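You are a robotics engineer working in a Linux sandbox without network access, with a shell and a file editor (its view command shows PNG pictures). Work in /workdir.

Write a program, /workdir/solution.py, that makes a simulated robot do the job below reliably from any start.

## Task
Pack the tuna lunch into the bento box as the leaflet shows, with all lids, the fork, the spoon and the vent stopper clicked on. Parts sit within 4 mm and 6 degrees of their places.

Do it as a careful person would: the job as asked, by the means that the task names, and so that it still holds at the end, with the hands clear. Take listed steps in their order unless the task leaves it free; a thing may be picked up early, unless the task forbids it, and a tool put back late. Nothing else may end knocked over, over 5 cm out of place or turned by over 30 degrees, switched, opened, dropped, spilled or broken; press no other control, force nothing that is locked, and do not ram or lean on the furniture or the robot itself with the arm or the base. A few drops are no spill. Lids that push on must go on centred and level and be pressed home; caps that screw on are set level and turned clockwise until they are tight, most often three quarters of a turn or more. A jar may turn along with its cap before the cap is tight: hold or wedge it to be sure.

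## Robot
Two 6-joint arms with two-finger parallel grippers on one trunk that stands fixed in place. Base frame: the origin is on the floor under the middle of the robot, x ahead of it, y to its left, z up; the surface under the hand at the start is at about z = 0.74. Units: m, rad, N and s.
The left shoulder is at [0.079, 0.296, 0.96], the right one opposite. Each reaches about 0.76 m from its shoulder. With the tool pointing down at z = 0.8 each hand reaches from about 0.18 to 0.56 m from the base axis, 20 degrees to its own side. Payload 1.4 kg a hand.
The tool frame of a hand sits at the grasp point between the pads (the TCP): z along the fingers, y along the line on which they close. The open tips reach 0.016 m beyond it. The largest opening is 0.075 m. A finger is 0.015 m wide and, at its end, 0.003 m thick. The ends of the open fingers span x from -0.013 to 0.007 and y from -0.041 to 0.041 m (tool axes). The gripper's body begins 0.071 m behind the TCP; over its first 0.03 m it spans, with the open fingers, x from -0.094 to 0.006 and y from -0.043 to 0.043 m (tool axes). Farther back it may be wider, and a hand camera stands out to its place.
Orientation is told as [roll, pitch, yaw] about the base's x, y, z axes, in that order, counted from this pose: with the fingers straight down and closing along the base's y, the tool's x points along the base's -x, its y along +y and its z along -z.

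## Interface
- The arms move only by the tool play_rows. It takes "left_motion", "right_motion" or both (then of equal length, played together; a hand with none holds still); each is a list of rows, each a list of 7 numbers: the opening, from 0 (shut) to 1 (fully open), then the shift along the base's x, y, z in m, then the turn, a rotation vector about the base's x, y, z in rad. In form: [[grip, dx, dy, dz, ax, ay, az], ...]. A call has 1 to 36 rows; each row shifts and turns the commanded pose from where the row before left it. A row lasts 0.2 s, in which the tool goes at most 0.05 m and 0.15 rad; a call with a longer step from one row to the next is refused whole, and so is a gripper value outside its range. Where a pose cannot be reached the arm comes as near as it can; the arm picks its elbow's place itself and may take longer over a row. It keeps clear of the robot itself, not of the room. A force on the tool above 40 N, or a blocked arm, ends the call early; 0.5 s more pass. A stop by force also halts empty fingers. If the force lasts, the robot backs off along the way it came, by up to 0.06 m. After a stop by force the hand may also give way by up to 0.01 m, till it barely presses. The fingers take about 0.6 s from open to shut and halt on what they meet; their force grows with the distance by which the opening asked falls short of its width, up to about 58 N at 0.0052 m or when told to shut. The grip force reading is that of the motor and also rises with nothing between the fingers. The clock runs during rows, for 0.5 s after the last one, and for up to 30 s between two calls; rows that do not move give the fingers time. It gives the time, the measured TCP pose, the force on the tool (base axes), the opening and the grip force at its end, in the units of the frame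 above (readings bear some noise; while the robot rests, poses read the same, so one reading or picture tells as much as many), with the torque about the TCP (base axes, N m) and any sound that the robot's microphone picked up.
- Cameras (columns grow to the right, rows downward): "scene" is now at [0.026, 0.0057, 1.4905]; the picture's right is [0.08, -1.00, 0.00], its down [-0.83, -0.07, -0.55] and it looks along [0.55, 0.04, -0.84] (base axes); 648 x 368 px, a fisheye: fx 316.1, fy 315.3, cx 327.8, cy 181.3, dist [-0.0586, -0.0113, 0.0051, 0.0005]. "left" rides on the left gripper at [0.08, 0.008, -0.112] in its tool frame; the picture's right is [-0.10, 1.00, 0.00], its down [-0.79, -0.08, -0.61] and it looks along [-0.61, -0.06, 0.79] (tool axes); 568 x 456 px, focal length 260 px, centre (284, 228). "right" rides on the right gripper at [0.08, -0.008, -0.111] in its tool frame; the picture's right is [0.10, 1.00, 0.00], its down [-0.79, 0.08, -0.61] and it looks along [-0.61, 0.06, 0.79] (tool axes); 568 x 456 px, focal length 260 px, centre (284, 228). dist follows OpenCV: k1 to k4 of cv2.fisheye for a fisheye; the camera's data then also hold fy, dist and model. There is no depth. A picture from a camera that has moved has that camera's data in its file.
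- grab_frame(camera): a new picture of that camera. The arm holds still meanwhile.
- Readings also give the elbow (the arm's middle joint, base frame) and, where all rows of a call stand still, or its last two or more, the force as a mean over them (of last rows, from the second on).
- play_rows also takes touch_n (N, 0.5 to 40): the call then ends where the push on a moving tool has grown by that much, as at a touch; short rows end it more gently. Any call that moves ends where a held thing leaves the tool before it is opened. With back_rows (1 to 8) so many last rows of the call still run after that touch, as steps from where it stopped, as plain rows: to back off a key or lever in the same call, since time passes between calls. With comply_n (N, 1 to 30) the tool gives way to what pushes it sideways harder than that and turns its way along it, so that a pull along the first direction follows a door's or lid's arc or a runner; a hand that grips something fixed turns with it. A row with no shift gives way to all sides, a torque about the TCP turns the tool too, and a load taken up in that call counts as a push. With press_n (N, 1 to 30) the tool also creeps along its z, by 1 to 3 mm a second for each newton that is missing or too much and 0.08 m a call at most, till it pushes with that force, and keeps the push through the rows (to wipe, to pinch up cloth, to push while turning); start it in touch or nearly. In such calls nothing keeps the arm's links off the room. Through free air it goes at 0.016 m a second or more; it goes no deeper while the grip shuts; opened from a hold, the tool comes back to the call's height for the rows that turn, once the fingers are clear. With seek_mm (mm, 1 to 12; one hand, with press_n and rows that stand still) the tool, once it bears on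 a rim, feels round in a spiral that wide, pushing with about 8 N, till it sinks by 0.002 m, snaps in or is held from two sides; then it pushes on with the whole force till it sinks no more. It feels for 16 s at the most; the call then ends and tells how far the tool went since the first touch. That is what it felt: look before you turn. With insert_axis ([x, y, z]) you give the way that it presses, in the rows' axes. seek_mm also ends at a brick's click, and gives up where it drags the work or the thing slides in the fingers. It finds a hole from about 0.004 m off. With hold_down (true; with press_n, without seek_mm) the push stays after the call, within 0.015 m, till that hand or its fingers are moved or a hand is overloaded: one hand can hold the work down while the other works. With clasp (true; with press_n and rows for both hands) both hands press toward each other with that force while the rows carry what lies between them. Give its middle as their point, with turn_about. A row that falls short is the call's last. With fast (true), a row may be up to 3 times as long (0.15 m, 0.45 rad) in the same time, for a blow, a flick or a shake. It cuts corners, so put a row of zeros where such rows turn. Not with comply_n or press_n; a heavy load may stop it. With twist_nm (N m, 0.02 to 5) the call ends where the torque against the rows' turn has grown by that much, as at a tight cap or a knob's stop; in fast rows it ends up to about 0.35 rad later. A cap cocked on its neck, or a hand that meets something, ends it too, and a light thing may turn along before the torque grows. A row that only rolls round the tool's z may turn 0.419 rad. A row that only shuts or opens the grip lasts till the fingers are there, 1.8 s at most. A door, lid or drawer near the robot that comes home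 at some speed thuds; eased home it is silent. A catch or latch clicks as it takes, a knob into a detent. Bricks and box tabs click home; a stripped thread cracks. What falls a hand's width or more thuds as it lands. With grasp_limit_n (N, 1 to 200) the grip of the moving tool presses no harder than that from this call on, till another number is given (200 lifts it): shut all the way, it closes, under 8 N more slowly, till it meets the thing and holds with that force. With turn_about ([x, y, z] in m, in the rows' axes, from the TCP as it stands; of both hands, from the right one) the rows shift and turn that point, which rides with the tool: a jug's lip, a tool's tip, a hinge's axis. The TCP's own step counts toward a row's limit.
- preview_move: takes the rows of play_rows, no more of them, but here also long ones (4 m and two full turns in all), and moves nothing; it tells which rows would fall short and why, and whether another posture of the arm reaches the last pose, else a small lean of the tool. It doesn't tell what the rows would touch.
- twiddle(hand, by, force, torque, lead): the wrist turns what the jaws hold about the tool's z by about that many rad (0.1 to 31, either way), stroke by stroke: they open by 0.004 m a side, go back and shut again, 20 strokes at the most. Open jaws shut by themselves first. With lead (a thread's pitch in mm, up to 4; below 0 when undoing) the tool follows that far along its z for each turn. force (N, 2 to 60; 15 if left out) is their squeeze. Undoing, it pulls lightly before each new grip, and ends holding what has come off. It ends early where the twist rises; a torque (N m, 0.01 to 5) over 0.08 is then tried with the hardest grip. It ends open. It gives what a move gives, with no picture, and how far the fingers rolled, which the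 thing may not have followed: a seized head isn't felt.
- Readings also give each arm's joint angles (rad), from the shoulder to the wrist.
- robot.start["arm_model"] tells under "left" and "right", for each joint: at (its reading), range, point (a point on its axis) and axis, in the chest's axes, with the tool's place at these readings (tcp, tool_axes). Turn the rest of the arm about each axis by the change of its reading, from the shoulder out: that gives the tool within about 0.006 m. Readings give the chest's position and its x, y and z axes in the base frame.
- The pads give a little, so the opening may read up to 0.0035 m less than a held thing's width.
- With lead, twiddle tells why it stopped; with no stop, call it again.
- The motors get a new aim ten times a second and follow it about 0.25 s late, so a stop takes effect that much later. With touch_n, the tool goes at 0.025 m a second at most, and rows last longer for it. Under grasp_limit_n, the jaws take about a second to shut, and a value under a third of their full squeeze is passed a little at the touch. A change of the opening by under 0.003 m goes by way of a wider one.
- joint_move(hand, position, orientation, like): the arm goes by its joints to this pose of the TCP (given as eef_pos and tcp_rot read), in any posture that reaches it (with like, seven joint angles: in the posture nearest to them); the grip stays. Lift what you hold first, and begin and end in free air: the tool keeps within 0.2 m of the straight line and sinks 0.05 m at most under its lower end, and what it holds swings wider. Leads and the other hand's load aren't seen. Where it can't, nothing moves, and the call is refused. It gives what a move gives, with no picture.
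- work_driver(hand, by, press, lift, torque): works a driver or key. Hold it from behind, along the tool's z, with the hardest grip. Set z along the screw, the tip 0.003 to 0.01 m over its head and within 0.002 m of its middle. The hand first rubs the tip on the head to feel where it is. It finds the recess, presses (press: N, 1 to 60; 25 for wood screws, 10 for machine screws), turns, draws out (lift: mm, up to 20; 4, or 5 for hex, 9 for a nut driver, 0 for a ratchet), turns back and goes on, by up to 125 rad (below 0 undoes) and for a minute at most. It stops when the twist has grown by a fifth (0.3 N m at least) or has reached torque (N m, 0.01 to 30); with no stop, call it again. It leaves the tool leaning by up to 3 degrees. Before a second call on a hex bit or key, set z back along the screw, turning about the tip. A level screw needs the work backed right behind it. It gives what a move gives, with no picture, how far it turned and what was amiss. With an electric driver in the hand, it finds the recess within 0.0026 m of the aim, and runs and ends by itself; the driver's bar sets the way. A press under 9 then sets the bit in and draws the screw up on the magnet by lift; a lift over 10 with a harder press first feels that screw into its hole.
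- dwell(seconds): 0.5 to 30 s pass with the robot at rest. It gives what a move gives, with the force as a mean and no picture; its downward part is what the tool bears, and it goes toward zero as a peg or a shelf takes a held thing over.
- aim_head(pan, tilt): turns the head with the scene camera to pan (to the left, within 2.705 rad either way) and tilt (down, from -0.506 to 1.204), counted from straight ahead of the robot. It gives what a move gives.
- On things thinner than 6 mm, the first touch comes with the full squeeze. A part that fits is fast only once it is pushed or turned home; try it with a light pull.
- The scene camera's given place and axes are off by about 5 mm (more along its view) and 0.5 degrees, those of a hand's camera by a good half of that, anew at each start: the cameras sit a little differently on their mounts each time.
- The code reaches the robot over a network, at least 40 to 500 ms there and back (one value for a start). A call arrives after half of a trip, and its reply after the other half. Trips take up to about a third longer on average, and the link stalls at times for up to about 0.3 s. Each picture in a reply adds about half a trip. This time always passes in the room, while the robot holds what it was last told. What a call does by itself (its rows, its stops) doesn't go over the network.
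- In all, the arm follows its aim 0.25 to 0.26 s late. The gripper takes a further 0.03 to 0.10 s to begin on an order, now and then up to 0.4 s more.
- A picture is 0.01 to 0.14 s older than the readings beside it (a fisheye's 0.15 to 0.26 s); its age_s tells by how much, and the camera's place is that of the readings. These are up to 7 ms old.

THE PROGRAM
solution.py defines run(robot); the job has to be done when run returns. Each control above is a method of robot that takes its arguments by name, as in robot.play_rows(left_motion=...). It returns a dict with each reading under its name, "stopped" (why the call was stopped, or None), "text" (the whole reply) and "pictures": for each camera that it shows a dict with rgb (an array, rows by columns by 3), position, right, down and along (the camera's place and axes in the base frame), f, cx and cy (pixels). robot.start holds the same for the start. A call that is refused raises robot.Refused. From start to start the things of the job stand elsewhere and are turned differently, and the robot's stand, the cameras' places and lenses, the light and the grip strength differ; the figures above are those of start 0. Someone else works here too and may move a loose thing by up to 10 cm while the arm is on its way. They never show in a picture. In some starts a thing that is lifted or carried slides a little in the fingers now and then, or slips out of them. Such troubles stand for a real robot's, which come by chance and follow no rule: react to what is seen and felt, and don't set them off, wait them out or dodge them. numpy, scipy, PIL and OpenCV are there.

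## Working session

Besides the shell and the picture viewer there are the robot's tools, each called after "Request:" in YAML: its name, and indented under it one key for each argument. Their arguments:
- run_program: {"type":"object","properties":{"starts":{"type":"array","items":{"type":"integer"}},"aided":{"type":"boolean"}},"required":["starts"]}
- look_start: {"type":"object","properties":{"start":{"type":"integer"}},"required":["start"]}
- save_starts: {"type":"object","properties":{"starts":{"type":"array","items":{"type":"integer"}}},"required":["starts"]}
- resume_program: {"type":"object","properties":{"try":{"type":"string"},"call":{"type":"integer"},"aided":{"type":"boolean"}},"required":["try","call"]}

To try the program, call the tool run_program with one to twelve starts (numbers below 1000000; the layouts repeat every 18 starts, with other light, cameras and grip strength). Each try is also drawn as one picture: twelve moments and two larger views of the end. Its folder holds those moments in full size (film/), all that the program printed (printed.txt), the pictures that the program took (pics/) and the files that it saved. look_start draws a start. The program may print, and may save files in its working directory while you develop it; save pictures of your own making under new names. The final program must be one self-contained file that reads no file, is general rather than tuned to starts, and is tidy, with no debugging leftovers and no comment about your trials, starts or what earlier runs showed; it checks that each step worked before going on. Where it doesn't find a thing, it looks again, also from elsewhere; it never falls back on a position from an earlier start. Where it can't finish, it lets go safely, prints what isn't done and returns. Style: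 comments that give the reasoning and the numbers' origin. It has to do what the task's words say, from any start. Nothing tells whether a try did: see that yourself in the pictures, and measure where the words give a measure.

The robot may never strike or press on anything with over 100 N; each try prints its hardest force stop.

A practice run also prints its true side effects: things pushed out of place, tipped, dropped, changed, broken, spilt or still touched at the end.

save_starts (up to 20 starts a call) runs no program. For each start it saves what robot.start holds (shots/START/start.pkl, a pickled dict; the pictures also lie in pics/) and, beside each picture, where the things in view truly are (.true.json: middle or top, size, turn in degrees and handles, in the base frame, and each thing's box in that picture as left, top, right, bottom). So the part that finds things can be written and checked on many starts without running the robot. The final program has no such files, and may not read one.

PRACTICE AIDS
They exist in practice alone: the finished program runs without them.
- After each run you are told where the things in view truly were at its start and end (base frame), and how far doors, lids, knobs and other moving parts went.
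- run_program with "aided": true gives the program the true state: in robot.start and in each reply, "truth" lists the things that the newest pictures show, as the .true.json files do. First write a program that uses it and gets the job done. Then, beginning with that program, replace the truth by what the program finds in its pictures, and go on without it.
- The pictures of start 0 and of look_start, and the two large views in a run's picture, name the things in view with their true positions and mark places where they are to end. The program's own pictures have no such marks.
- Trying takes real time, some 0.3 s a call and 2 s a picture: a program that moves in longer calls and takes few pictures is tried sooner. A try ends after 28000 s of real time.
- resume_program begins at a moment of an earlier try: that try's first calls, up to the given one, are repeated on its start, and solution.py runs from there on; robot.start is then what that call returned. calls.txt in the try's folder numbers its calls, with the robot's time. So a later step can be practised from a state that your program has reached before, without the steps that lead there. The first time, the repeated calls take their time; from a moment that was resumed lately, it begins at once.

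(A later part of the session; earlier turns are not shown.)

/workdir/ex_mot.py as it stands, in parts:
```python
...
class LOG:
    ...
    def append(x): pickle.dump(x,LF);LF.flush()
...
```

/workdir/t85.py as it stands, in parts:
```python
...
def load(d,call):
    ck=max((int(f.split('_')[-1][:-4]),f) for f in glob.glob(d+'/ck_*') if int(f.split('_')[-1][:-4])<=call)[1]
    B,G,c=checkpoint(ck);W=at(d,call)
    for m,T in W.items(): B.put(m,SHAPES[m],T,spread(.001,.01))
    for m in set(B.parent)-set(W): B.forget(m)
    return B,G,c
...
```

```bash
cd /workdir; grep -v "^ *trace" src/i_eyes.py | head -c 29800
```

```text
# ---------------------------------------------------------------- keeping track of the parts

# Parts that look alike from afar, and those whose two ends differ only in details.
LOOKALIKES = {a: b for pair in [("spoon", "fork"), *[(p, p + " lid") for p in POTS]] for a, b in (pair, pair[::-1])}
TWO_ENDED = ("box", "lid", "long divider", "spoon", "fork")
# The edges of a spoon fit a fork's thin tines fairly well, and those of a pot fit a lid, but not the reverse.
HEAD_START = {"fork": 6, **{p + " lid": 4 for p in POTS}}
# The plainest things are sought first and then blanked out, so that the harder ones can't be mistaken for them.
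SEARCH_ORDER = ["box", "lid", "ice pack", "tub lid", "crackers", *[p + " lid" for p in POTS], *POTS,
                "spoon", "fork", "long divider", "tub", "short divider", "stopper"]


def leeway(name, shift, tilt, yaw):
    """A covariance in the part's own axes. A round part's turn about its axis can't be seen, so it is held."""
    return spread(shift, [*np.broadcast_to(tilt, 2), 1e-3 if turns_of(name) == ROUND else yaw])


def print_share(view, name, T):
    """How much of the middle of a pack's top face is pale print, or None if that face isn't toward the camera."""
    shape = SHAPES[name]
    points = apply(T, [shape.high * [x, y, 1] for x in np.linspace(-0.55, 0.55, 25) for y in np.linspace(-0.25, 0.25, 9)])
    if unit(-T[:3, 3]) @ T[:3, 2] > 0.3:
        saturation = sample(view.hsv[..., 1], view.project(points)[None])
        return np.mean(saturation < np.percentile(saturation, 95) - 0.25)


def teal_share(name, T, view, camera, hiders):
    """How much of what would show of a plate has the colour of the box."""
    points = apply(inv(camera) @ T, SHAPES[name].high * np.mgrid[-0.9:0.9:19j, 0:1, 0.1:1:7j].reshape(3, -1).T)
    pixels = view.project(points)
    shown = view.holds(pixels) & np.isinf(cast(hiders, 0 * points, unit(points), norm(points) - 0.004)[0])
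    return sample(view.likeness(TEAL), pixels[None, shown]).mean() if shown.any() else 1.0


def filling_sign(view, name, T, hiders):
    """1 if the end of a pot or its lid that faces the camera looks as it should, -1 if not, 0 if that can't be told.

    Chopped filling is grainy (0.0066 and up, against 0.0032 at most for plastic); mayonnaise is paler than its pot.
    """
    facing = unit(-T[:3, 3]) @ T[:3, 2]
    level = 0 if facing < 0 else 0.036 if name in POTS else SHAPES[name].high[2]
    disc = [(x, y, level) for x, y in itertools.product(np.linspace(-0.012, 0.012, 15), repeat=2) if np.hypot(x, y) <= 0.012]
    points = apply(T, disc)
    pixels = view.project(points)[None]
    if abs(facing) < 0.4 or not view.holds(pixels).all() or np.isfinite(cast(hiders, 0 * points, unit(points), norm(points))[0]).any():
        return 0
    if name.startswith("mayonnaise"):
        filled = np.clip((0.465 - np.median(sample(view.hsv[..., 1], pixels))) / 0.05, -1, 1)
    else:
        light = np.ascontiguousarray(view.hsv[..., 2])
        grain = np.median(np.abs(sample(light - cv2.medianBlur(light, 5), pixels))) / sample(light, pixels).mean()
        filled = np.clip((grain - 0.0048) / 0.0015, -1, 1)
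    return filled if name in POTS and facing > 0 else -filled


Glimpse = collections.namedtuple("Glimpse", "view camera hiders")
Option = collections.namedtuple("Option", "merit score kind pose covariance told")


class Eyes:
    """Finds parts from afar by their silhouettes, and measures them closely by their edges."""

    GOOD = 0.3  # share of a shape's edges that a right fit finds: 0.4 to 0.75; wrong ones stay near 0.2

    def __init__(self, robot, belief, arms):
        self.robot, self.belief, self.arms, self.ground = robot, belief, arms, Ground()
        self.tints = {camera: colour_cast(picture) for camera, picture in robot.start["pictures"].items()}
        self.sure, self.fallen, self.wrong, self.views = set(), set(), collections.defaultdict(list), {}
        self.glimpses, self.last_seen, self.ribs = {}, {}, 0.0
        self.seen, self.handled, self.clicked, self.unclicked = set(), set(), set(), set()
        for hand in HANDS:
            # The fingers in the first picture show how the camera sits on its mount.
            belief.shape[hand] = finger_shape(round(arms[hand].gap / MM, 1))
            self.views[hand] = View(robot.start["pictures"][hand], self.tints[hand])
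            fit = Fit(self.views[hand], belief.shape[hand], *belief.covariance((hand, "camera"), hand))
            if fit.score > self.GOOD:
                belief.observe((hand, "camera"), hand, fit.T, fit.information * 0.1)

    def picture(self, camera):
        view = View(self.robot.grab_frame(camera=camera)["pictures"][camera], self.tints[camera])
        if camera == "scene":
            self.belief.head = view.given
        else:
            self.belief.note_reading(camera, view.given @ inv(self.belief.mount[camera]))
            self.belief.note_posture(camera)
        return view

    def _search(self, view, camera, *without, fine=False):
        search = Search(view, self.belief.pose((camera, "camera")), fine)
        for name in set(self.belief.parent) - set(without):
            search.erase(SHAPES[name], self.belief.pose(name))
        return search

    def over_box(self, place, margin):
        return "box" in self.belief.parent and (
            np.abs(apply(inv(self.belief.pose("box")), place)) < SHAPES["box"].high + margin)[:2].all()

    def search(self, camera, wanted=None):
        """Take a picture and seek all parts whose place isn't known; a `wanted` one before those that it resembles."""
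        view = self.picture(camera)
        search = self._search(view, camera)
        self.ground.update(view, search.camera)

        def allowed(place):
            """Not on the leaflet, not where it has been sought in vain, and not in the box, whose floor may glare."""
            return ((name in {"box", "lid"} - self.handled or not self.ground.at(self.ground.sheet, place))
                    and all(norm((place - other)[:2]) > 0.025 for other in self.wrong[name])
                    and (name in self.handled or not self.over_box(place, -0.005)))

        for k, name in enumerate(sorted(SEARCH_ORDER, key=lambda name: (name not in ("box", "lid"), name != wanted))):
            if k == 2 and camera == "scene" and "lid" not in self.handled:  # by now the large white lid is blanked out
                self.ground.sheet = search.on_sheet(self.ground.points)
            if name == "lid" and name in self.handled and name not in self.belief.parent:
                # It may cover the box and what is in it, so nothing is blanked out. How high it lies follows from where.
                score, T = Search(view, search.camera).find(name, allowed, TABLE + 0.03)
                if score > 0.2:
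                    middle = apply(T, SHAPES[name].middle)
                    on_ray = [shifted(T, unit(search.camera[:3, 3] - middle) * k * 0.005) for k in range(-10, 13)]
                    self.start(name, self._settled(min(on_ray, key=lambda P: abs((self._settled(P) - P)[2, 3]))))
            elif name not in self.belief.parent:
                ways = [np.eye(4)] + [stance(name, np.pi / 2, np.pi / 2)] * (name in self.fallen and name in DIVIDERS)
                score, T = search.find(name, allowed, TABLE + (0.014 if name in CUTLERY else 0.005), ways)
                if score > 0.25:
                    search.erase(SHAPES[name], T)
                    if name in self.handled and self.belief.parent.get("lid") == "box":  # seen against the lid, it lies on it
                        eye = search.camera[None, :3, 3]
                        ray = apply(T, SHAPES[name].middle) - eye
                        hit = cast([(SHAPES["lid"], self.belief.pose("lid"))], eye, unit(ray), norm(ray))[0]
                        T = shifted(T, unit(ray[0]) * min(hit[0] - norm(ray[0]) - 0.005, 0))
                    self.start(name, T)

    def _settled(self, T):
        """The pose in which the large lid would rest at a place: on the face of the hull of all that is under it."""
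        level, plate = flat(*T[:2, 3], 0, yaw_of(T)), SHAPES["lid"].solids[0].corners
        under = [apply(self.belief.pose(n), SHAPES[n].edges[:, :3]) for n in self.sure - {"lid"}]
        ground = apply(level, 0.99 * plate * [1, 1, 0])
        points = apply(inv(level), np.vstack([*under, ground + np.outer(self.ground.height(ground), UP)]))
        faces = ConvexHull(np.r_[points[(np.abs(points) < plate.max(0))[:, :2].all(1)], [[0, 0, 0]]]).equations
        face = min(faces[faces[:, 2] > 0.5], key=lambda face: -face[3] / face[2])
        return level @ pose(turn(np.cross(UP, face[:3])), UP * -face[3] / face[2])

    def search_box(self):
        """Seek the box anew in the head camera's picture, near where it was; by its lid, once that is on."""
        view, belief = self.picture("scene"), self.belief
        name = "lid" if belief.parent.get("lid") == "box" else "box"
        before = belief.pose(name)
        search = Search(view, belief.pose(("scene", "camera")))
        score, T = search.find(name, lambda place: norm(place - before[:3, 3]) < 0.17, before[2, 3])
        if score > 0.1:
            T = T @ flat(yaw=np.pi * (abs(wrap(yaw_of(T) - yaw_of(before))) > np.pi / 2))
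            self.start("box", T @ inv(before) @ belief.pose("box"))

    def start(self, name, T):
        """Begin with a rough guess of a part's pose."""
        self.glimpses.pop(name, None)
        if name == "box":  # it stands flat on the table, which is what levels the whole estimate
            self.belief.put(name, SHAPES[name], flat(*T[:2, 3], TABLE, yaw_of(T)), leeway(name, [0.008, 0.008, 5e-4], 0.002, 0.04))
        elif name in DIVIDERS:
            self.belief.put(name, SHAPES[name], T, spread([0.01, 0.01, 0.005], [0.05, 0.02, 0.05]))
        else:  # it may lie on a board's edge, leaning by 20 degrees or so
            tilt = {"lid": 0.1, "spoon": (0.04, 0.15), "fork": (0.04, 0.15)}.get(name, 0.17)
            tilt = 0.04 if name in ("lid", *CUTLERY) and name not in self.fallen else tilt
            self.belief.put(name, SHAPES[name], T, leeway(name, [0.01, 0.01, 0.007], tilt, 0.1))

    def lose(self, name, wrong=False):
        if wrong:
            self.wrong[name].append(self.belief.pose(name)[:3, 3])
        elif name in self.belief.parent:
            self.last_seen[name] = np.r_[self.belief.pose(name)[:2, 3], TABLE]
        self.belief.forget(name)
        self.sure.discard(name)

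    def look(self, hand, *wanted, also=(), margin=8):
        """Take a picture with a hand's camera and measure what it shows. True if all wanted parts are seen.

        `margin` is the lead over its rivals that a part's first fit needs in order to be believed.
        """
        view, belief, seen = self.picture(hand), self.belief, set()
        self.seen = seen
        camera = inv(belief.pose((hand, "camera")))
        spare = []
        for name in set(belief.parent) - {"box", "stopper", *wanted, *self.fallen}:
            points = apply(camera @ belief.pose(name), SHAPES[name].corners)
            if name not in self.sure and view.holds(view.project(points)).all() and norm(points.mean(0)) < 0.3:
                spare.append((norm(points.mean(0)), name))
        landmark = "lid" if "lid" in self.clicked else "box"
        names = [landmark] * (landmark in self.sure and not {"box", "lid"} & set(wanted))
        for name in [*names, *also, *wanted, *[name for _, name in sorted(spare)[:2]]]:
            if name in self.sure:
                seen |= {name} if self._track(view, hand, name, name in wanted) else set()
            elif name in belief.parent and self._identify(view, hand, name, name in wanted, margin if name in wanted else 15):
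                seen.add(name)
        seen |= {"box"} if landmark in seen else set()
        self.ground.update(view, belief.pose((hand, "camera")))
        return seen >= set(wanted)

    def _hiders(self, hand, *without, tool=None):
        """The grippers and all other parts, in the frame of a hand's camera; with `tool`, from that pose."""
        belief = self.belief
        camera = inv(belief.pose((hand, "camera")))
        there = camera if tool is None else camera @ belief.pose(hand) @ inv(tool)
        things = [(SHAPES[n], (camera if belief.parent[n] == hand else there) @ belief.pose(n))
                  for n in belief.parent if n not in without]
        for other, arm in self.arms.items():
            if other == hand or arm.held:
                T = (camera if other == hand else there) @ belief.pose(other)
                things += [(finger_shape(round(arm.gap / MM)), T)] + [(BODY, T)] * (other != hand)
        return things

    def camera_at(self, hand, tool):
        return tool @ inv(self.belief.pose(hand)) @ self.belief.pose((hand, "camera"))

    def shown(self, hand, tool, name):
        """The length of a part's edges that the hand's camera would see from a pose."""
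        seen = inv(self.camera_at(hand, tool)) @ self.belief.pose(name)
        return visible_edges(self.views[hand], SHAPES[name], seen, self._hiders(hand, name, tool=tool))["weight"].sum() * 3 * MM

    def in_sight(self, hand, tool, points):
        """Which of these points the hand's camera would see from a pose, and from near enough."""
        seen = apply(inv(self.camera_at(hand, tool)), points)
        shown = (seen[:, 2] > 0.05) & (norm(seen) < 0.42) & self.views[hand].holds(self.views[hand].project(seen), 25)
        rays = seen[shown]
        shown[shown] = np.isinf(cast(self._hiders(hand, tool=tool), 0 * rays, unit(rays), norm(rays))[0])
        return shown

    def _take(self, hand, name, fit):
        # Neighbouring edge points share their errors, and the model itself is good to 0.3 mm only.
        error = np.linalg.inv(fit.information * 0.15 + np.eye(6) * 1e-3) + spread(0.3 * MM, 0.002)
        if turns_of(name) == ROUND:
            error[3:, 3:] += np.outer(fit.T[:3, 2], fit.T[:3, 2]) * 10
        self.belief.observe((hand, "camera"), name, fit.T, np.linalg.inv(error))

    def _track(self, view, hand, name, wanted):
        """Measure a part that is known already. If it has shifted, blame the part and not the arm."""
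        belief, hiders = self.belief, self._hiders(hand, name)
        T, covariance = belief.covariance((hand, "camera"), name)
        fit = Fit(view, SHAPES[name], T, covariance + spread(0.5 * MM, 0.002), hiders)
        if fit.length < (0.01 if wanted else 0.15):
            return False
        held, first = belief.parent[name] in HANDS, fit
        loose = "box" if name == "lid" and name in self.clicked else name  # what has moved, if it is seen elsewhere
        # In the box's shade hardly more of a pot shows than its rim; but nothing else in there has its colour.
        good = 0.2 if name in POTS and self.over_box(belief.pose(name)[:3, 3], 0) else self.GOOD
        # Half hidden in the box's shade, a held part would be fitted to the wrong edges.
        half_hidden = held and name not in DIVIDERS and apply(belief.pose(name), SHAPES[name].corners)[:, 2].min() < TABLE + 0.05
        if (fit.score < good + 0.08 or fit.surprise > 3.5) and not half_hidden:
            starts = [T]
            slack = (leeway(name, 0.005, 0.12, 0.06) if held else
                     leeway(name, [0.006, 0.006, 0], 0, 0.05) if loose == "box" else leeway(name, 0.005, 0.05, 0.1))
            if held and fit.score < good + 0.08:
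                # It may have slid down between the pads by 2 cm, or swung about them.
                camera = inv(belief.pose((hand, "camera")))
                tool = camera @ belief.pose(belief.parent[name])
                starts += [shifted(T, camera[:3, 2] * -by) for by in (0.009, 0.018)]
                starts += [twist(np.r_[0, 0, 0, tool[:3, 1] * by], apply(tool, PAD)) @ T for by in (-0.3, 0.3)]
            axes = np.kron(np.eye(2), T[:3, :3])
            start, other = max(((S, Fit(view, SHAPES[name], S, covariance + axes @ slack @ axes.T, hiders)) for S in starts),
                               key=lambda o: o[1].merit - 2 * (o[0] is not T))
            if other.score > max(fit.score + 0.06 * (fit.surprise < 3.5) - 0.02, good):
                belief.loosen(loose, slack * (1 if start is T else 9))
                fit = other
        # Long edges fit as well if a thing is off lengthwise, so its ends are sought by sliding it.
        steps = (6 * (belief.parent[name] != "box") if name in DIVIDERS else
                 20 * (not held and (fit is not first or name == "lid" and fit.score < 0.5)) * (name in ("box", "lid")))
        if steps and fit.score > 0.22:
            slid = [Fit(view, SHAPES[name], fit.T @ flat(k * 4 * MM), spread(1.2 * MM, 0.004), hiders, 1) for k in range(-steps, steps + 1)]
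            other = max(slid[:steps] + slid[steps + 1:], key=lambda f: f.merit)
            if other.merit > max(slid[steps].merit, fit.merit) + 7 + 0.02 * other.length / (3 * MM) * (name not in DIVIDERS):
                belief.loosen(loose, leeway(name, [0.004 * steps, 0.002, 0], 0, 0.02 * (name not in DIVIDERS)))
                fit = other if name in DIVIDERS else Fit(view, SHAPES[name], other.T, spread(2 * MM, 0.015), hiders)
        if name == "long divider" and belief.parent[name] != "box" and fit.score > self.GOOD:
            # Only its ribs tell its ends apart, and they don't show from every side.
            other = Fit(view, SHAPES[name], fit.T @ flat(yaw=np.pi), spread(1.5 * MM, 0.01), hiders)
            self.ribs = min(self.ribs + fit.merit - other.merit, 40)  # the evidence of all views so far
            if self.ribs < -8:
                parent, fit, self.ribs = belief.parent[name], other, -self.ribs
                T = inv(belief.pose(parent)) @ belief.pose(name) @ flat(yaw=np.pi)
                belief.put(name, SHAPES[name], T, spread(2 * MM, 0.02), parent)
        if fit.score > good:
            self._take(hand, name, fit)
        return fit.score > good

    def _judge(self, kind, T, covariance, glimpses):
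        """Fit a guess to one picture after another. The covariance is in the base's axes."""
        merit, scores, told = 0.0, [], kind not in POTS
        for view, camera, hiders in glimpses:
            axes = np.kron(np.eye(2), camera[:3, :3].T)
            fit = Fit(view, SHAPES[kind], inv(camera) @ T, axes @ covariance @ axes.T, hiders)
            scores.append(fit.score)
            merit += max(fit.merit, 0) + HEAD_START.get(kind, 0)
            if fit.score > self.GOOD:
                T = camera @ fit.T
                covariance = np.linalg.inv(np.linalg.inv(covariance) + 0.1 * axes.T @ fit.information @ axes) + spread(MM, 0.01)
                share = print_share(view, kind, fit.T) if kind in ("ice pack", "crackers") else None
                merit += 0 if share is None else 150 * (min(share, 0.2) - 0.08)
                sign = filling_sign(view, kind, fit.T, hiders) if kind.removesuffix(" lid") in POTS else 0
                merit, told = merit + 14 * sign, told or sign > 0.5
        merit += 2 * (np.abs(np.sin(2 * tilt_of(T))) < 0.4)  # things mostly come to rest on a face
        merit -= 3 * (T[2, 2] < -0.5 and kind not in self.fallen and kind != "stopper")  # and are laid out upright
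        merit += 15 * (T[2, 2] < -0.5 and kind in self.unclicked)  # what wouldn't click in its seat may be upside down
        if abs(T[2, 2]) < 0.65 and kind not in self.fallen and kind not in STUBBY:
            merit, scores = 0.0, [0.0]  # a flat thing doesn't stand on edge
        if kind in DIVIDERS and self.over_box(T[:3, 3], 0.01) and (
                kind not in self.handled or np.mean([teal_share(kind, T, *glimpse) for glimpse in glimpses]) > 0.6):
            merit, scores = 0.0, [0.0]  # the box's wall has just the edges of a divider
        return Option(merit, scores[0], kind, T, covariance, told)

    def _identify(self, view, hand, name, wanted, margin):
        """Close looks at a new part: which of two lookalikes is it, which way up and which way round?"""
        belief, shape, guess = self.belief, SHAPES[name], self.belief.pose(name)
        search = self._search(view, hand, name, LOOKALIKES.get(name), fine=name == "stopper")
        glimpses, earlier = self.glimpses.pop(name, ([], []))
        glimpses = [Glimpse(view, search.camera, self._hiders(hand, name)), *glimpses[:2]]
        axes = np.kron(np.eye(2), search.camera[:3, :3])
        covariance = axes @ belief.covariance((hand, "camera"), name)[1] @ axes.T
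        place, level = apply(guess, shape.middle * [0, 0, 1]), max(apply(guess, shape.corners)[:, 2].min(), TABLE)
        options = [self._judge(o.kind, o.pose, o.covariance + spread(2 * MM, 0.03), glimpses) for o in earlier]
        for kind in {name, LOOKALIKES.get(name, name)} - self.sure:
            for k in range(1 + (name in TWO_ENDED)):
                T = (guess if name == "lid" else flat(*place[:2], level, yaw_of(guess))) @ flat(yaw=k * np.pi)
                T = search.match(SHAPES[kind], T, 22)[1] if shape.radius < 0.07 else T
                options.append(self._judge(kind, T, covariance, glimpses))
        if wanted and name in CUTLERY:
            # It lies flat, and its two faces look alike: it is taken to be upside down only after it has failed to click.
            if name in self.unclicked:
                options = [self._judge(name, flipped(name, o.pose, 0), o.covariance, glimpses) if o.pose[2, 2] > 0 else o
                           for o in options if o.kind == name]
        elif wanted and name not in ("box", "lid") and (name in self.fallen or name == "stopper" or max(o.score for o in options) < 0.45):
            raised = self.over_box(place, 0.03)  # in the box it may lie on top of other things, so its distance is in doubt
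            ray = np.r_[unit(place - search.camera[:3, 3]), 0, 0, 0]
            covariance = spread(3 * MM, 0.12) + np.outer(ray, ray) * (0.015 if raised else 0.008) ** 2
            for T in search.tumbled(name, place, TABLE + np.array([0.005, 0.035, 0.065][:3 if raised else 1])):
                options += [self._judge(name, B, covariance, glimpses) for B in flips(name, T)]
        best = max(options, key=lambda o: o.merit)
        if best.kind in TWO_ENDED:  # the other way round gets its try from the best fit so far
            options.append(self._judge(best.kind, best.pose @ flat(yaw=np.pi), best.covariance + spread(2 * MM, 0.02), glimpses))
        elif best.kind in POTS and not best.told:
            options.append(self._judge(best.kind, flipped(best.kind, best.pose, 0), best.covariance + spread(MM, 0.02), glimpses))
        options.sort(key=lambda o: -o.merit)
        options = [o for k, o in enumerate(options) if not any(
            o.kind == p.kind and alike(o.kind, o.pose, p.pose, 0.5) for p in options[:k])]
        best, lead = options[0], options[0].merit - max([o.merit for o in options[1:]], default=-99)
        least = 0.48 if name == "lid" and margin else self.GOOD + 0.08  # the lid's long edges alone give up to 0.45
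        if best.score < least or lead * best.told < margin * min(shape.radius / 0.025, 1):
            if wanted:
                self.glimpses = {name: (glimpses, options[:4])}
            return False
        if best.kind != name:
            if best.kind in belief.parent:
                self.start(name, belief.pose(best.kind))
            else:
                self.lose(name)
        self.start(best.kind, best.pose)
        self.sure.add(best.kind)
        self.ribs = 0.0 if best.kind == "long divider" else self.ribs
        fit = Fit(view, SHAPES[best.kind], inv(search.camera) @ best.pose, axes.T @ best.covariance @ axes, glimpses[0].hiders)
        if fit.score > self.GOOD:
            self._take(hand, best.kind, fit)
        self.rest_on_ground(best.kind)
        return best.kind == name

    def rest_on_ground(self, name):
        """A part that seems to stand or lie about level on the table or a board does so exactly."""
        shape, T = SHAPES[name], self.belief.pose(name)
        middle, tilt = apply(T, shape.middle), np.round(tilt_of(T) / (np.pi / 2)) * np.pi / 2
        if name in (*CUTLERY, *DIVIDERS) or self.over_box(middle, 0) or abs(tilt_of(T) - tilt) > 0.5 * DEG + 0.002 / shape.radius:
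            return
        T = twist(np.r_[0, 0, 0, unit(np.cross(UP, T[:3, 2])) * (tilt - tilt_of(T))], middle) @ T
        foot = apply(T, shape.corners)[:, 2].min()
        level = TABLE + 0.01 * (foot > TABLE + 0.005)
        known = abs(foot - level) < 0.003 and abs(self.ground.height(middle) - level) < 0.005
        information = np.diag([0, 0, known / 1e-3, 100, 100, 0]) ** 2
        information[3:, 3:] -= 1e4 * np.sin(tilt) ** 2 * np.outer(T[:3, 2], T[:3, 2])  # on its side it may have rolled
        self.belief.observe(None, name, shifted(T, UP * (level - foot)), information)
```

```bash
cd /workdir; export OMP_NUM_THREADS=1; grep -h -o "'name': 'vent stopper'[^}]*\|\"name\": \"vent stopper\"[^}]*" shots/9/pics/*.true.json | head -3; python - <<'EOF'
import json,glob,cv2,numpy as np
for s in range(18):
    for f in sorted(glob.glob(f'shots/{s}/pics/*.true.json')):
        d=json.load(open(f)); d=d if isinstance(d,list) else d.get('things',d)
        t=[x for x in d if x['name']=='vent stopper']; b=[x for x in d if x['name']=='bento box']
        if t: print(s,t[0]['centre'],b and (b[0]['centre'],b[0]['yaw'])); break
def m(run,names,out,c=4,s=0.62):
    t=[]
    for n in names:
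        im=cv2.imread(f'runs/{run}/pics/{n}.png'); im=cv2.resize(im,(568,456)) if 'scene' not in n else np.vstack([cv2.resize(im,(568,322)),np.zeros((134,568,3),np.uint8)])
        cv2.putText(im,n,(5,25),cv2.FONT_HERSHEY_SIMPLEX,0.9,(0,255,255),2); t.append(cv2.resize(im,None,fx=s,fy=s,interpolation=cv2.INTER_AREA))
    while len(t)%c: t.append(0*t[0])
    cv2.imwrite(out,np.vstack([np.hstack(t[i:i+c]) for i in range(0,len(t),c)]))
m('023_start114',['082_left','085_left','087_left','090_scene','092_right','095_right','097_right','109_right'],'/tmp/a.png')
m('023_start117',['008_left','010_left','014_left','019_right','021_right','024_right','663_left','665_left','667_left','673_left','679_left','682_left','688_left','690_left','696_left','698_left'],'/tmp/b.png',s=0.55)
EOF
grep -l "stopper" runs/0*_start{9,27,45,63,81}/*.txt 2>/dev/null | head
```

```text
4 [0.585, 0.435, 0.748] ([0.331, 0.085, 0.771], -162.0)
runs/012_start27/trace.txt
runs/014_start45/trace.txt
runs/019_start63/trace.txt
runs/020_start81/trace.txt
```

View /tmp/a.png

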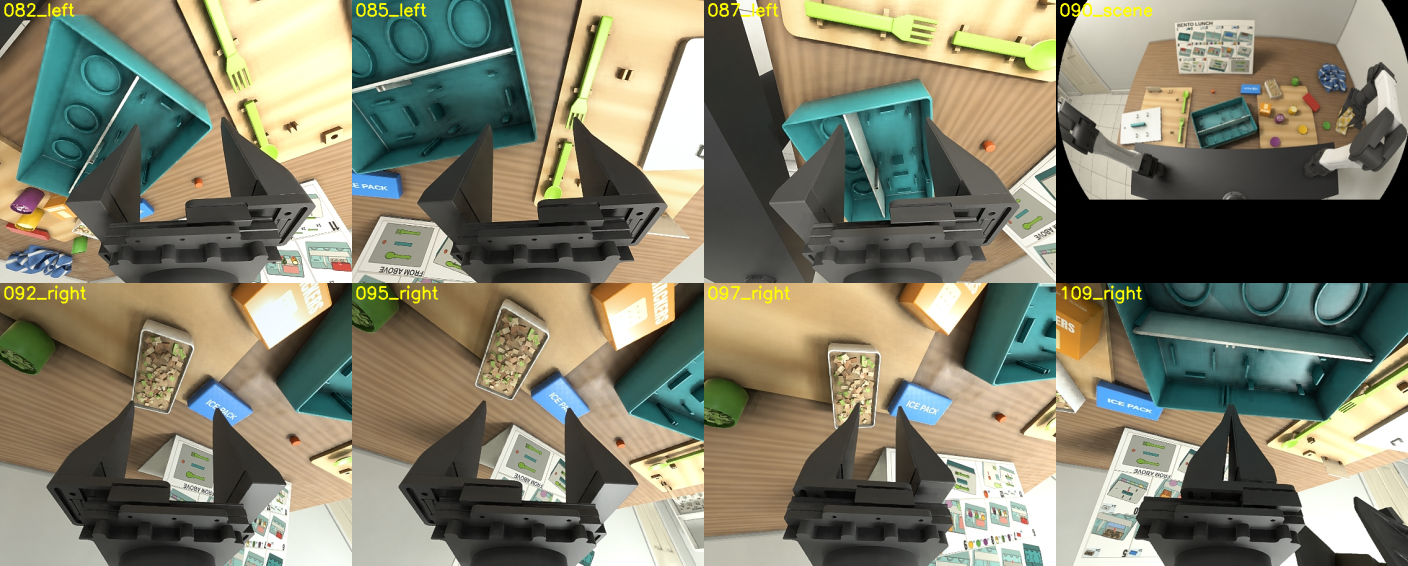

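View /tmp/b.png

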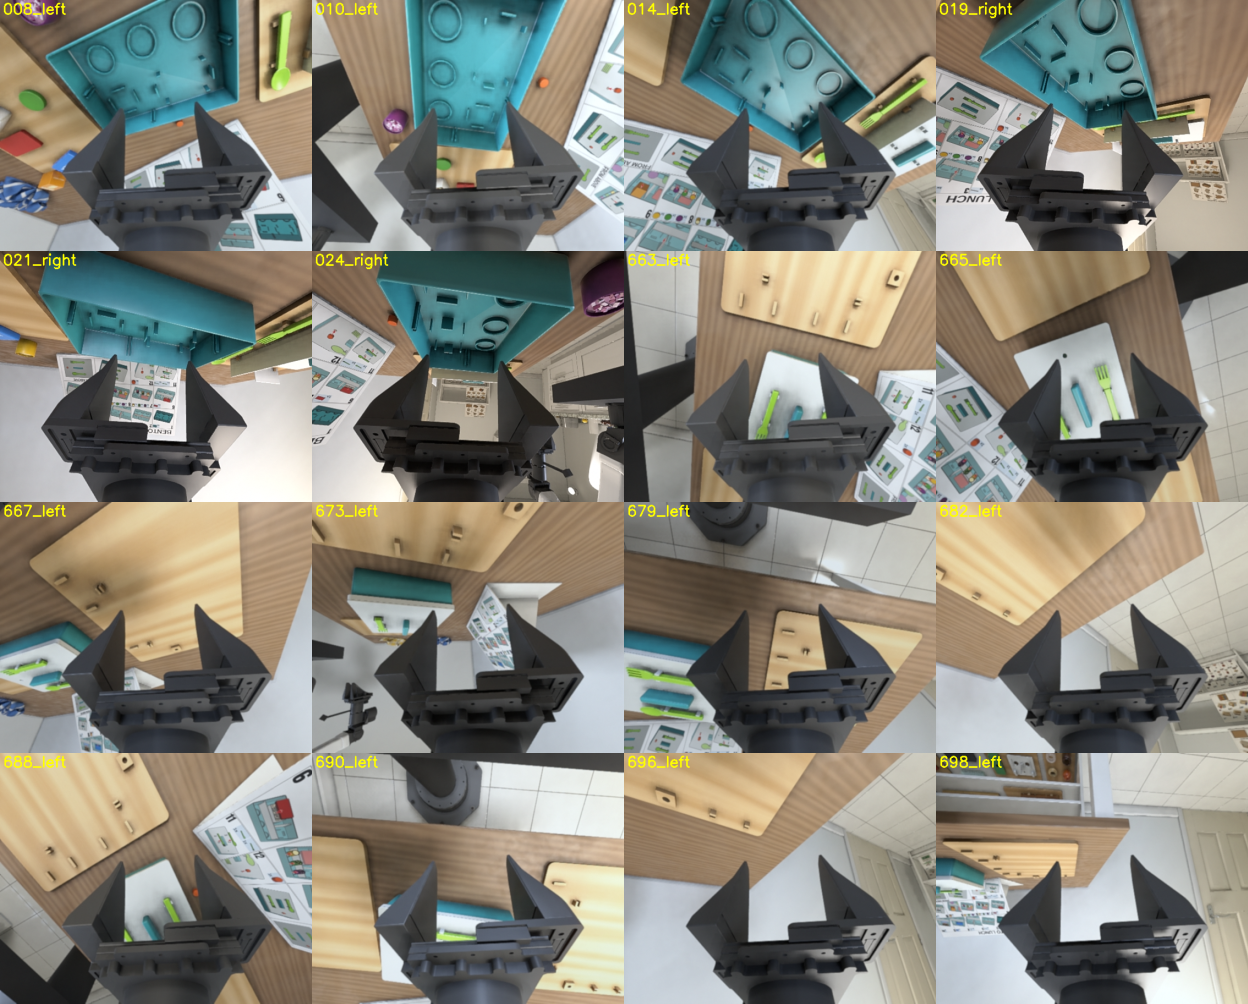

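```bash
cd /workdir; grep -v "^ *trace" src/d2_search.py | sed -n 1,215p | awk '/^class Search/,/def tumbled/' ; awk '/^class Ground/,/^def within_reach/' src/*.py | head -50; grep -n "held_gap" -B2 -A4 src/h_arm.py | head -50; sed -n 1,12p t91.py | cut -c1-220
```

```text
class Search:
    """Looks for things by their colour and silhouette in one picture."""

    PAD = 200

    def __init__(self, view, camera, fine=False):
        self.view, self.camera, self.maps = view, camera, {}
        self.scale = 1.0 if view.fisheye or fine else 0.5

    def _map(self, colour):
        if colour not in self.maps:
            match = self.view.likeness(colour)[:self.view.height]
            if self.scale != 1:
                match = cv2.GaussianBlur(match, (0, 0), 0.8)[::2, ::2]
            self.maps[colour] = np.pad(match, self.PAD)
        return self.maps[colour]

    def erase(self, shape, T):
        """Take a thing that is accounted for out of the picture, so that nothing else is matched to it."""
        blurs = {WHITE, TUNA} if shape is SHAPES["lid"] else {WHITE, TUNA, RUST}  # blurred borders look like these
        for colour in {s.colour for s in shape.solids} | blurs:
            for solid in shape.solids:
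                points = apply(inv(self.camera) @ T, solid.corners)
                if (points[:, 2] > 0.03).all() and (solid.colour == colour or shape is not SHAPES["box"]):
                    hull = cv2.convexHull(np.int32(np.round(self.view.project(points) * self.scale + self.PAD)))
                    cv2.fillConvexPoly(self._map(colour), hull, 0)
                    cv2.polylines(self._map(colour), [hull], True, 0, 3)

    def match(self, shape, T, reach):
        """Slide a silhouette by up to `reach` pixels; gives the best score and the pose that goes with it."""
        seen = inv(self.camera) @ T
        pixels = self.view.project(apply(seen, shape.corners)) * self.scale
        limit = np.array([self.view.width, self.view.height]) * self.scale
        if (pixels < reach + 6 - self.PAD).any() or (pixels > limit + self.PAD - reach - 6).any():
            return 0.0, T
        masks, corner = stencils(self.view, shape, seen, self.scale)
        u, v = np.int32(corner) + self.PAD - reach
        total = 0
        for colour, (inside, ring) in masks.items():
            window = np.s_[v:v + len(ring) + 2 * reach, u:u + ring.shape[1] + 2 * reach]
            total += cv2.matchTemplate(self._map(colour)[window], inside - ring, cv2.TM_CCORR) / len(masks)
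        _, score, _, at = cv2.minMaxLoc(total)
        middle = apply(T, shape.middle)
        pixel = self.view.project(apply(seen, shape.middle)) + (np.array(at) - reach) / self.scale
        return score, shifted(T, on_plane(self.view, self.camera, [pixel], middle[2])[0] - middle)

    def polish(self, shape, T, axes, steps):
        """Turn a silhouette about these axes by ever smaller steps (degrees) while that makes it fit better."""
        best = self.match(shape, T, 4)
        for step, axis in itertools.product(steps, axes):
            about, T = apply(best[1], shape.middle), best[1]
            best = max([best] + [self.match(shape, twist(np.r_[0, 0, 0, axis * a * DEG], about) @ T, 4) for a in (-step, step)],
                       key=lambda t: t[0])
        return best

    def find(self, name, allowed, height=TABLE + 0.005, ways=(np.eye(4),)):
        """The best (score, pose) for a part that lies in one of these ways, at an `allowed` place within the arms' reach."""
        shape, step = SHAPES[name], 40
        grid = np.stack(np.meshgrid(np.arange(step / 2, self.view.width * self.scale, step),
                                    np.arange(step / 2, self.view.height * self.scale, step)), -1).reshape(-1, 2)
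        colour = min(s.colour for s in shape.solids)  # the most telling of its colours
        present = cv2.dilate(cv2.blur(self._map(colour), (3, 3)), square(step + 6))
        grid = grid[present[np.int32(grid[:, 1]) + self.PAD, np.int32(grid[:, 0]) + self.PAD] > 0.3]
        found, turns = [], 1 if name in CUTLERY else max(turns_of(name), 2)
        for place in on_plane(self.view, self.camera, grid / self.scale, height) if len(grid) else []:
            if within_reach(place, 0.07):
                found += [self.match(shape, flat(*place, yaw * np.pi / 12) @ way, step // 2 + 1)
                          for way in ways for yaw in range(24 // turns)]
        best = []
        for score, T in sorted(found, key=lambda t: -t[0]):
            known = sum(norm((T - other)[:2, 3]) < shape.radius for other in best)
            if score > 0.1 and len(best) < 8 and known < 2 and allowed(T[:3, 3]) and self._plausible(name, T):
                best.append(T)
        return max((self.polish(shape, T, [UP], (6, 2)) for T in best), key=lambda t: t[0], default=(0.0, None))

    def tumbled(self, name, place, levels):
class Ground:
    """A map of the table top: where a board (10 mm thick) lies on it, where it is bare, and where the leaflet is."""

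    CELL, CORNER, SIZE = 0.003, np.array([0.1, -0.8]), (250, 560)

    def __init__(self):
        self.board, self.bare, self.sheet, self.inner, self.outer = np.zeros((5, *self.SIZE), bool)
        cells = np.moveaxis(np.indices(self.SIZE), 0, -1)
        self.points = np.dstack([cells * self.CELL + self.CORNER, np.full(self.SIZE, TABLE + 0.007)])

    def update(self, view, camera):
        seen = apply(inv(camera), self.points)
        pixels = view.project(seen)
        wood = cv2.erode(view.likeness(WOOD) * (view.hsv[..., 1] < 0.62), square(3))
        shown = view.holds(pixels) & (seen[..., 2] > 0.03) & (sample(wood, pixels) > 0.35)
        shown &= norm(seen) < (2.0 if view.fisheye else 0.28)
        self.board[shown] = sample(view.likeness(BAMBOO), pixels)[shown] > 0.5
        if view.fisheye:
            # A hand's own shadow can fool its camera, so it only sharpens the outlines that the head has seen.
            patches = cv2.findContours(cv2.medianBlur(np.uint8(self.board), 5), cv2.RETR_EXTERNAL, cv2.CHAIN_APPROX_SIMPLE)[0]
            patches = [patch for patch in patches if cv2.contourArea(patch) * self.CELL ** 2 > 0.005]
            inner, outer = np.zeros((2, *self.SIZE), np.uint8)
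            for patch in patches:
                cv2.fillConvexPoly(inner, cv2.convexHull(patch), 1)
                cv2.fillConvexPoly(outer, np.int32(cv2.boxPoints(cv2.minAreaRect(patch))), 1)
            self.inner, self.outer = cv2.erode(inner, square(13)) > 0, cv2.dilate(outer, square(11)) > 0
            # The rack's stands are of the board's own wood; they show only by their sharp shading.
            light = np.log(cv2.GaussianBlur(view.hsv[..., 2], (0, 0), 0.8) + 0.02)
            self.bare = shown & (sample(cv2.morphologyEx(light, cv2.MORPH_GRADIENT, square(3)), pixels) < 0.2)
        self.board = self.board & self.outer | self.inner

    def at(self, layer, points):
        cells = np.clip(np.round((points[..., :2] - self.CORNER) / self.CELL).astype(int), 0, np.array(self.SIZE) - 1)
        return layer[cells[..., 0], cells[..., 1]]

    def height(self, points):
        return TABLE + 0.01 * self.at(self.board, points)

    def _outline(self, shape, T):
        cells = (apply(T, shape.corners)[:, 1::-1] - self.CORNER[::-1]) / self.CELL
        return cv2.convexHull(np.int32(np.round(cells)))

    def free_spots(self, things, lifted=None):
        """For each cell, the radius of the bare and level patch around it. The place of a `lifted` thing counts as bare."""
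        bare, board = np.uint8(self.bare), np.uint8(self.board)
        if lifted:
            cv2.fillConvexPoly(bare, self._outline(*lifted), 1)
            cv2.polylines(bare, [self._outline(*lifted)], True, 1, 7)
            cv2.fillConvexPoly(board, self._outline(*lifted), int(lifted[1][2, 3] > TABLE + 0.005))
        for shape, T in things:
30-        self.bias, self.way = np.zeros(6), np.zeros(6)
31-        self.gap = self.opening = min(robot.start[hand + "_finger_gap"], WIDEST)
32:        self.held, self.held_gap, self.parked, self.clicks, self.force = None, 0.0, False, 0, np.zeros(3)
33-        self.clock = 0.0
34-
35-    def tool(self):
36-        return self.belief.tool(self.hand)
--
63-            if stopped:
64-                self._regain_command(reply)
65:            if self.held and ("left the tool" in (stopped or "") or self.gap < self.held_gap - min(0.004, 0.6 * self.held_gap)):
66-                raise Slipped(self)
67-            if stopped:
68-                return stopped
69-        return None
from t89 import *
for d in 'runs/012_start27 runs/019_start71 runs/020_start84'.split():
    call=int([l for l in open(d+'/trace.txt') if 'fallen lid' in l][0].split()[0]);ck=d+'/ck_%d.pkl'%call;c=0;scene=None;tr=None;looks=[]
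    for n,k,r in records(d):
        if n in('start','move'): continue
        if n=='look':
            if c>call: looks.append((last,k))
            continue
        c+=1
        if n=='grab_frame': last=r['pictures'][k['camera']]
        if c>call and n=='grab_frame' and k['camera']=='scene' and scene is None: scene=last
        if c>call and tr is None and 'lid' in truths(r.get('truth') or []): tr=truths(r['truth'])['lid']
```

```bash
cd /workdir; export OMP_NUM_THREADS=1 OPENBLAS_NUM_THREADS=1; grep -v "^ *trace" src/d2_search.py | awk '/def _plausible/,/^class Ground/' | head -48; grep -n "def within_reach" -A5 src/*.py; grep -n "^class View" -A22 src/d1_vision.py | cut -c1-170; grep -h "take\|gap" runs/020_start8[0-2]/trace.txt | grep -i divider | head -6; grep -n "short divider\|\"tub\"" src/b2_parts.py src/f_grasp.py | cut -c1-220; cat devtail.py | head -40 | cut -c1-200
```

```text
    def _plausible(self, name, T):
        """Within reach, and not a drawing: the leaflet has neither wood nor box near it."""
        pixel = self.view.project(apply(inv(self.camera), T[:3, 3])) * self.scale
        (u, v), half = np.int32(pixel) + self.PAD, int(8 + 500 * SHAPES[name].radius)
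        wood = self._map(WOOD)[max(v - half, 0):v + half, max(u - half, 0):u + half].mean()
        return within_reach(T[:3, 3]) and (wood > 0.15 or T[0, 3] < 0.55)

    def on_sheet(self, points):
        """Which points the head sees on the leaflet: a white patch, drawings and all, that is larger than the parts."""
        white = cv2.morphologyEx(np.uint8(self._map(WHITE) > 0.85), cv2.MORPH_CLOSE, square(15))
        white = cv2.dilate(cv2.erode(white, square(41)), square(45))
        return (sample(white, self.view.project(apply(inv(self.camera), points)) + self.PAD) > 0) & (points[..., 0] > 0.55)


def within_reach(point, margin=0.0):
    x, y = point[0], point[1]
    return min(x - 0.15, y - WALL - 0.05, 0.74 - np.hypot(x - 0.079, abs(y) - 0.296)) > -margin


class Ground:
src/d2_search.py:157:def within_reach(point, margin=0.0):
src/d2_search.py-158-    x, y = point[0], point[1]
src/d2_search.py-159-    return min(x - 0.15, y - WALL - 0.05, 0.74 - np.hypot(x - 0.079, abs(y) - 0.296)) > -margin
src/d2_search.py-160-
src/d2_search.py-161-
src/d2_search.py-162-class Ground:
26:class View:
27-    """One picture, with its lens and how well each pixel matches each colour."""
28-
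29-    def __init__(self, picture, tint=np.float32(1)):
30-        self.lens = {k: v for k, v in picture.items() if k != "rgb"}
31-        u, _, v = np.linalg.svd(np.array([picture[k] for k in ("right", "down", "along")], float).T)
32-        self.given = pose(u @ v, picture["position"])
33-        self.image = cv2.GaussianBlur(picture["rgb"].astype(np.float32) / tint, (0, 0), 0.6)
34-        self.fisheye = picture.get("model") == "fisheye"
35-        self.width = self.image.shape[1]
36-        # The gripper's body fills a hand camera's picture from row 300 down.
37-        self.height = self.image.shape[0] if self.fisheye else 300
38-        self.hsv = cv2.cvtColor(self.image / 255, cv2.COLOR_RGB2HSV)
39-        self.maps = {}
40-
41-    def project(self, points):
42-        lens = self.lens
43-        xy = points[..., :2] / np.maximum(points[..., 2:], 1e-3)
44-        if self.fisheye:
45-            r = np.maximum(norm(xy), 1e-9)
46-            angle = np.arctan(r)
47-            xy = xy * (angle * np.polyval([*lens["dist"][::-1], 1], angle ** 2) / r)[..., None]
48-        # The given centre counts from a pixel's corner, OpenCV from its middle.
29 gap long divider 0.002 <[-0.3  0.5 61.7] [-179.9  -45.1  179.7]>
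43 gap long divider 0.002 <[-54.7  -0.8  83.7] [-179.9   30.1    0.1]>
89 gap short divider 0.002 <[ 9.2 -0.6 45.1] [-179.8  -15.1 -179.9]>
29 gap long divider 0.002 <[-35.6   0.   43.8] [179.8   0.1 179.9]>
87 gap short divider 0.002 <[27.9 -1.1 50.8] [ 180.   -60.2 -179.9]>
30 gap long divider 0.002 <[-33.7   0.5  44.1] [-180.     0.  -179.9]>
src/b2_parts.py:63:    "short divider": Shape(Solid(WHITE, oblong(46.6, 1.5), 0, 51.7, 0.3)),
src/b2_parts.py:65:    "tub": Shape(Solid(WHITE, oblong(50, 27, 5), 0, 31.5, 0, oblong(48.4, 25.4, 3.4), 26, filled=True)),
src/b2_parts.py:90:         "short divider": seat("box", 30, 37.3, 4, 2, 46.5, yaw=np.pi / 2),
src/b2_parts.py:92:         "tub": seat("box", -48, 37, 20, 2, 6),
src/b2_parts.py:93:         "tub lid": seat("tub", 0, 0, 24.8, 2, 7, True),
src/b2_parts.py:101:DIVIDERS, CUTLERY = ("long divider", "short divider"), ("spoon", "fork")
src/f_grasp.py:81:         "short divider": Hold(3, (0, -20, 20, -36, 36), (28, 38), 50),
src/f_grasp.py:83:         "tub": Hold(54, (0, -12, 12), (12, 19), 25),


# ================= development only =================
import pickle,time,os,traceback,resource
_T=open('trace.txt','w');_L=open('log.pkl','wb');_S=dict(failed=[],dropped=set(),calls=0,t0=time.time(),time=0,truth={},pic=0)
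np.set_printoptions(linewidth=250,suppress=True,precision=1)
def _f(a):
    if isinstance(a,np.ndarray) and a.shape==(4,4): return '<%s %s>'%(a[:3,3]*1000,np.degrees(Rotation.from_matrix(a[:3,:3]).as_euler('xyz')))
    if isinstance(a,(float,np.floating)): return '%.3f'%a
    if isinstance(a,np.ndarray) and a.shape==(3,) and 0.7<a[2]<1.2 and abs(a[0])<1: return str(np.round(a*1000).astype(int))
    if isinstance(a,(list,tuple)): return '('+' '.join(map(_f,a))+')'
    return str(a)
def trace(*a): print('%d'%_S['calls'],*map(_f,a),file=_T,flush=True)
SHOW=np.array([1e3,1e3,1e3,57.3,57.3,57.3])
_NAME={'bento box':'box','tuna salad tub':'tub','salad tub lid':'tub lid','cracker pack':'crackers','bento lid':'lid','lunch fork':'fork','lunch spoon':'spoon','vent stopper':'stopper'}
def trace_truth(name):
    t=_S['truth']
    if name in t and 'box' in t:
        b=t['box'];T=inv(flat(*b['centre'][:2],TABLE,b['yaw']*DEG))
        trace('truth',name,apply(T,t[name]['centre'])*1000,'yaw %.1f'%(wrap((t[name]['yaw']-b['yaw'])*DEG)/DEG),{k:v for k,v in t[name].items() if k not in('name','centre','yaw','size','box','call')},
def trace_move(arm,q,free,push): pickle.dump(('move',dict(call=_S['calls'],hand=arm.hand,q=q,got=arm.belief.q[arm.hand],cmd=arm.kinematics.angles(arm.command)[0],way=arm.way,free=free,push=push,bias=a
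def trace_reply(arm,r):
    x=[l for l in r['text'].split('\n') if l and not l.startswith(('left_','right_','chest','head','time','left joints allow','right joints allow','truth','stops so far'))]
    if x: trace('reply',arm.hand,' / '.join(x)[:150].replace('the force on the tool changed by as much as was asked; the commanded pose now lies on the row\'s line, as far along as the tool got','touc
def trace_look(eyes,view,hand,wanted,seen):
    B=eyes.belief;C=inv(B.pose((hand,'camera')))
    pickle.dump(('look',dict(call=_S['calls'],pic=_S['pic'],hand=hand,wanted=wanted,seen=seen,tint=eyes.tints[hand],gap=eyes.arms[hand].gap,tool=C@B.pose(hand),camera=inv(C),W={n:C@B.pose(n) for n in 
    trace('look',hand,'pic',_S['pic'],wanted,'MISSING' if set(wanted)-seen else '')
_BK=('x','P','slots','parent','nominal','q','way','mount','q_seen','head');_AK=('command','bias','way','gap','opening','held','held_gap','parked','clicks')
def trace_checkpoint(job,name):
    trace('=====',name,'sim %.0f real %.0f cpu %.0f'%(_S['time'],time.time()-_S['t0'],time.process_time()))
    e=job.eyes;pickle.dump(dict(B={k:getattr(job.belief,k) for k in _BK},A={h:{k:getattr(a,k) for k in _AK} for h,a in job.arms.items()},E=(e.tints,e.sure,dict(e.wrong),np.packbits(e.ground.board),np.
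class _Rec:
    def __init__(s,r): s.r=r;s.start=r.start;s.Refused=r.Refused
    def __getattr__(s,n):
        f=getattr(s.r,n)
        def g(**k):
            if time.time()-_S['t0']>3300 or _S['calls']>1500: raise KeyboardInterrupt('dev cap')
            r=f(**k);_S['calls']+=1;_S['time']=r.get('time_s',_S['time']);_S['pic']+=n=='grab_frame';pickle.dump((n,k,r),_L)
            for t in r.get('truth') or []: _S['truth'][_NAME.get(t['name'],t['name'])]=dict(t,call=_S['calls'])
```

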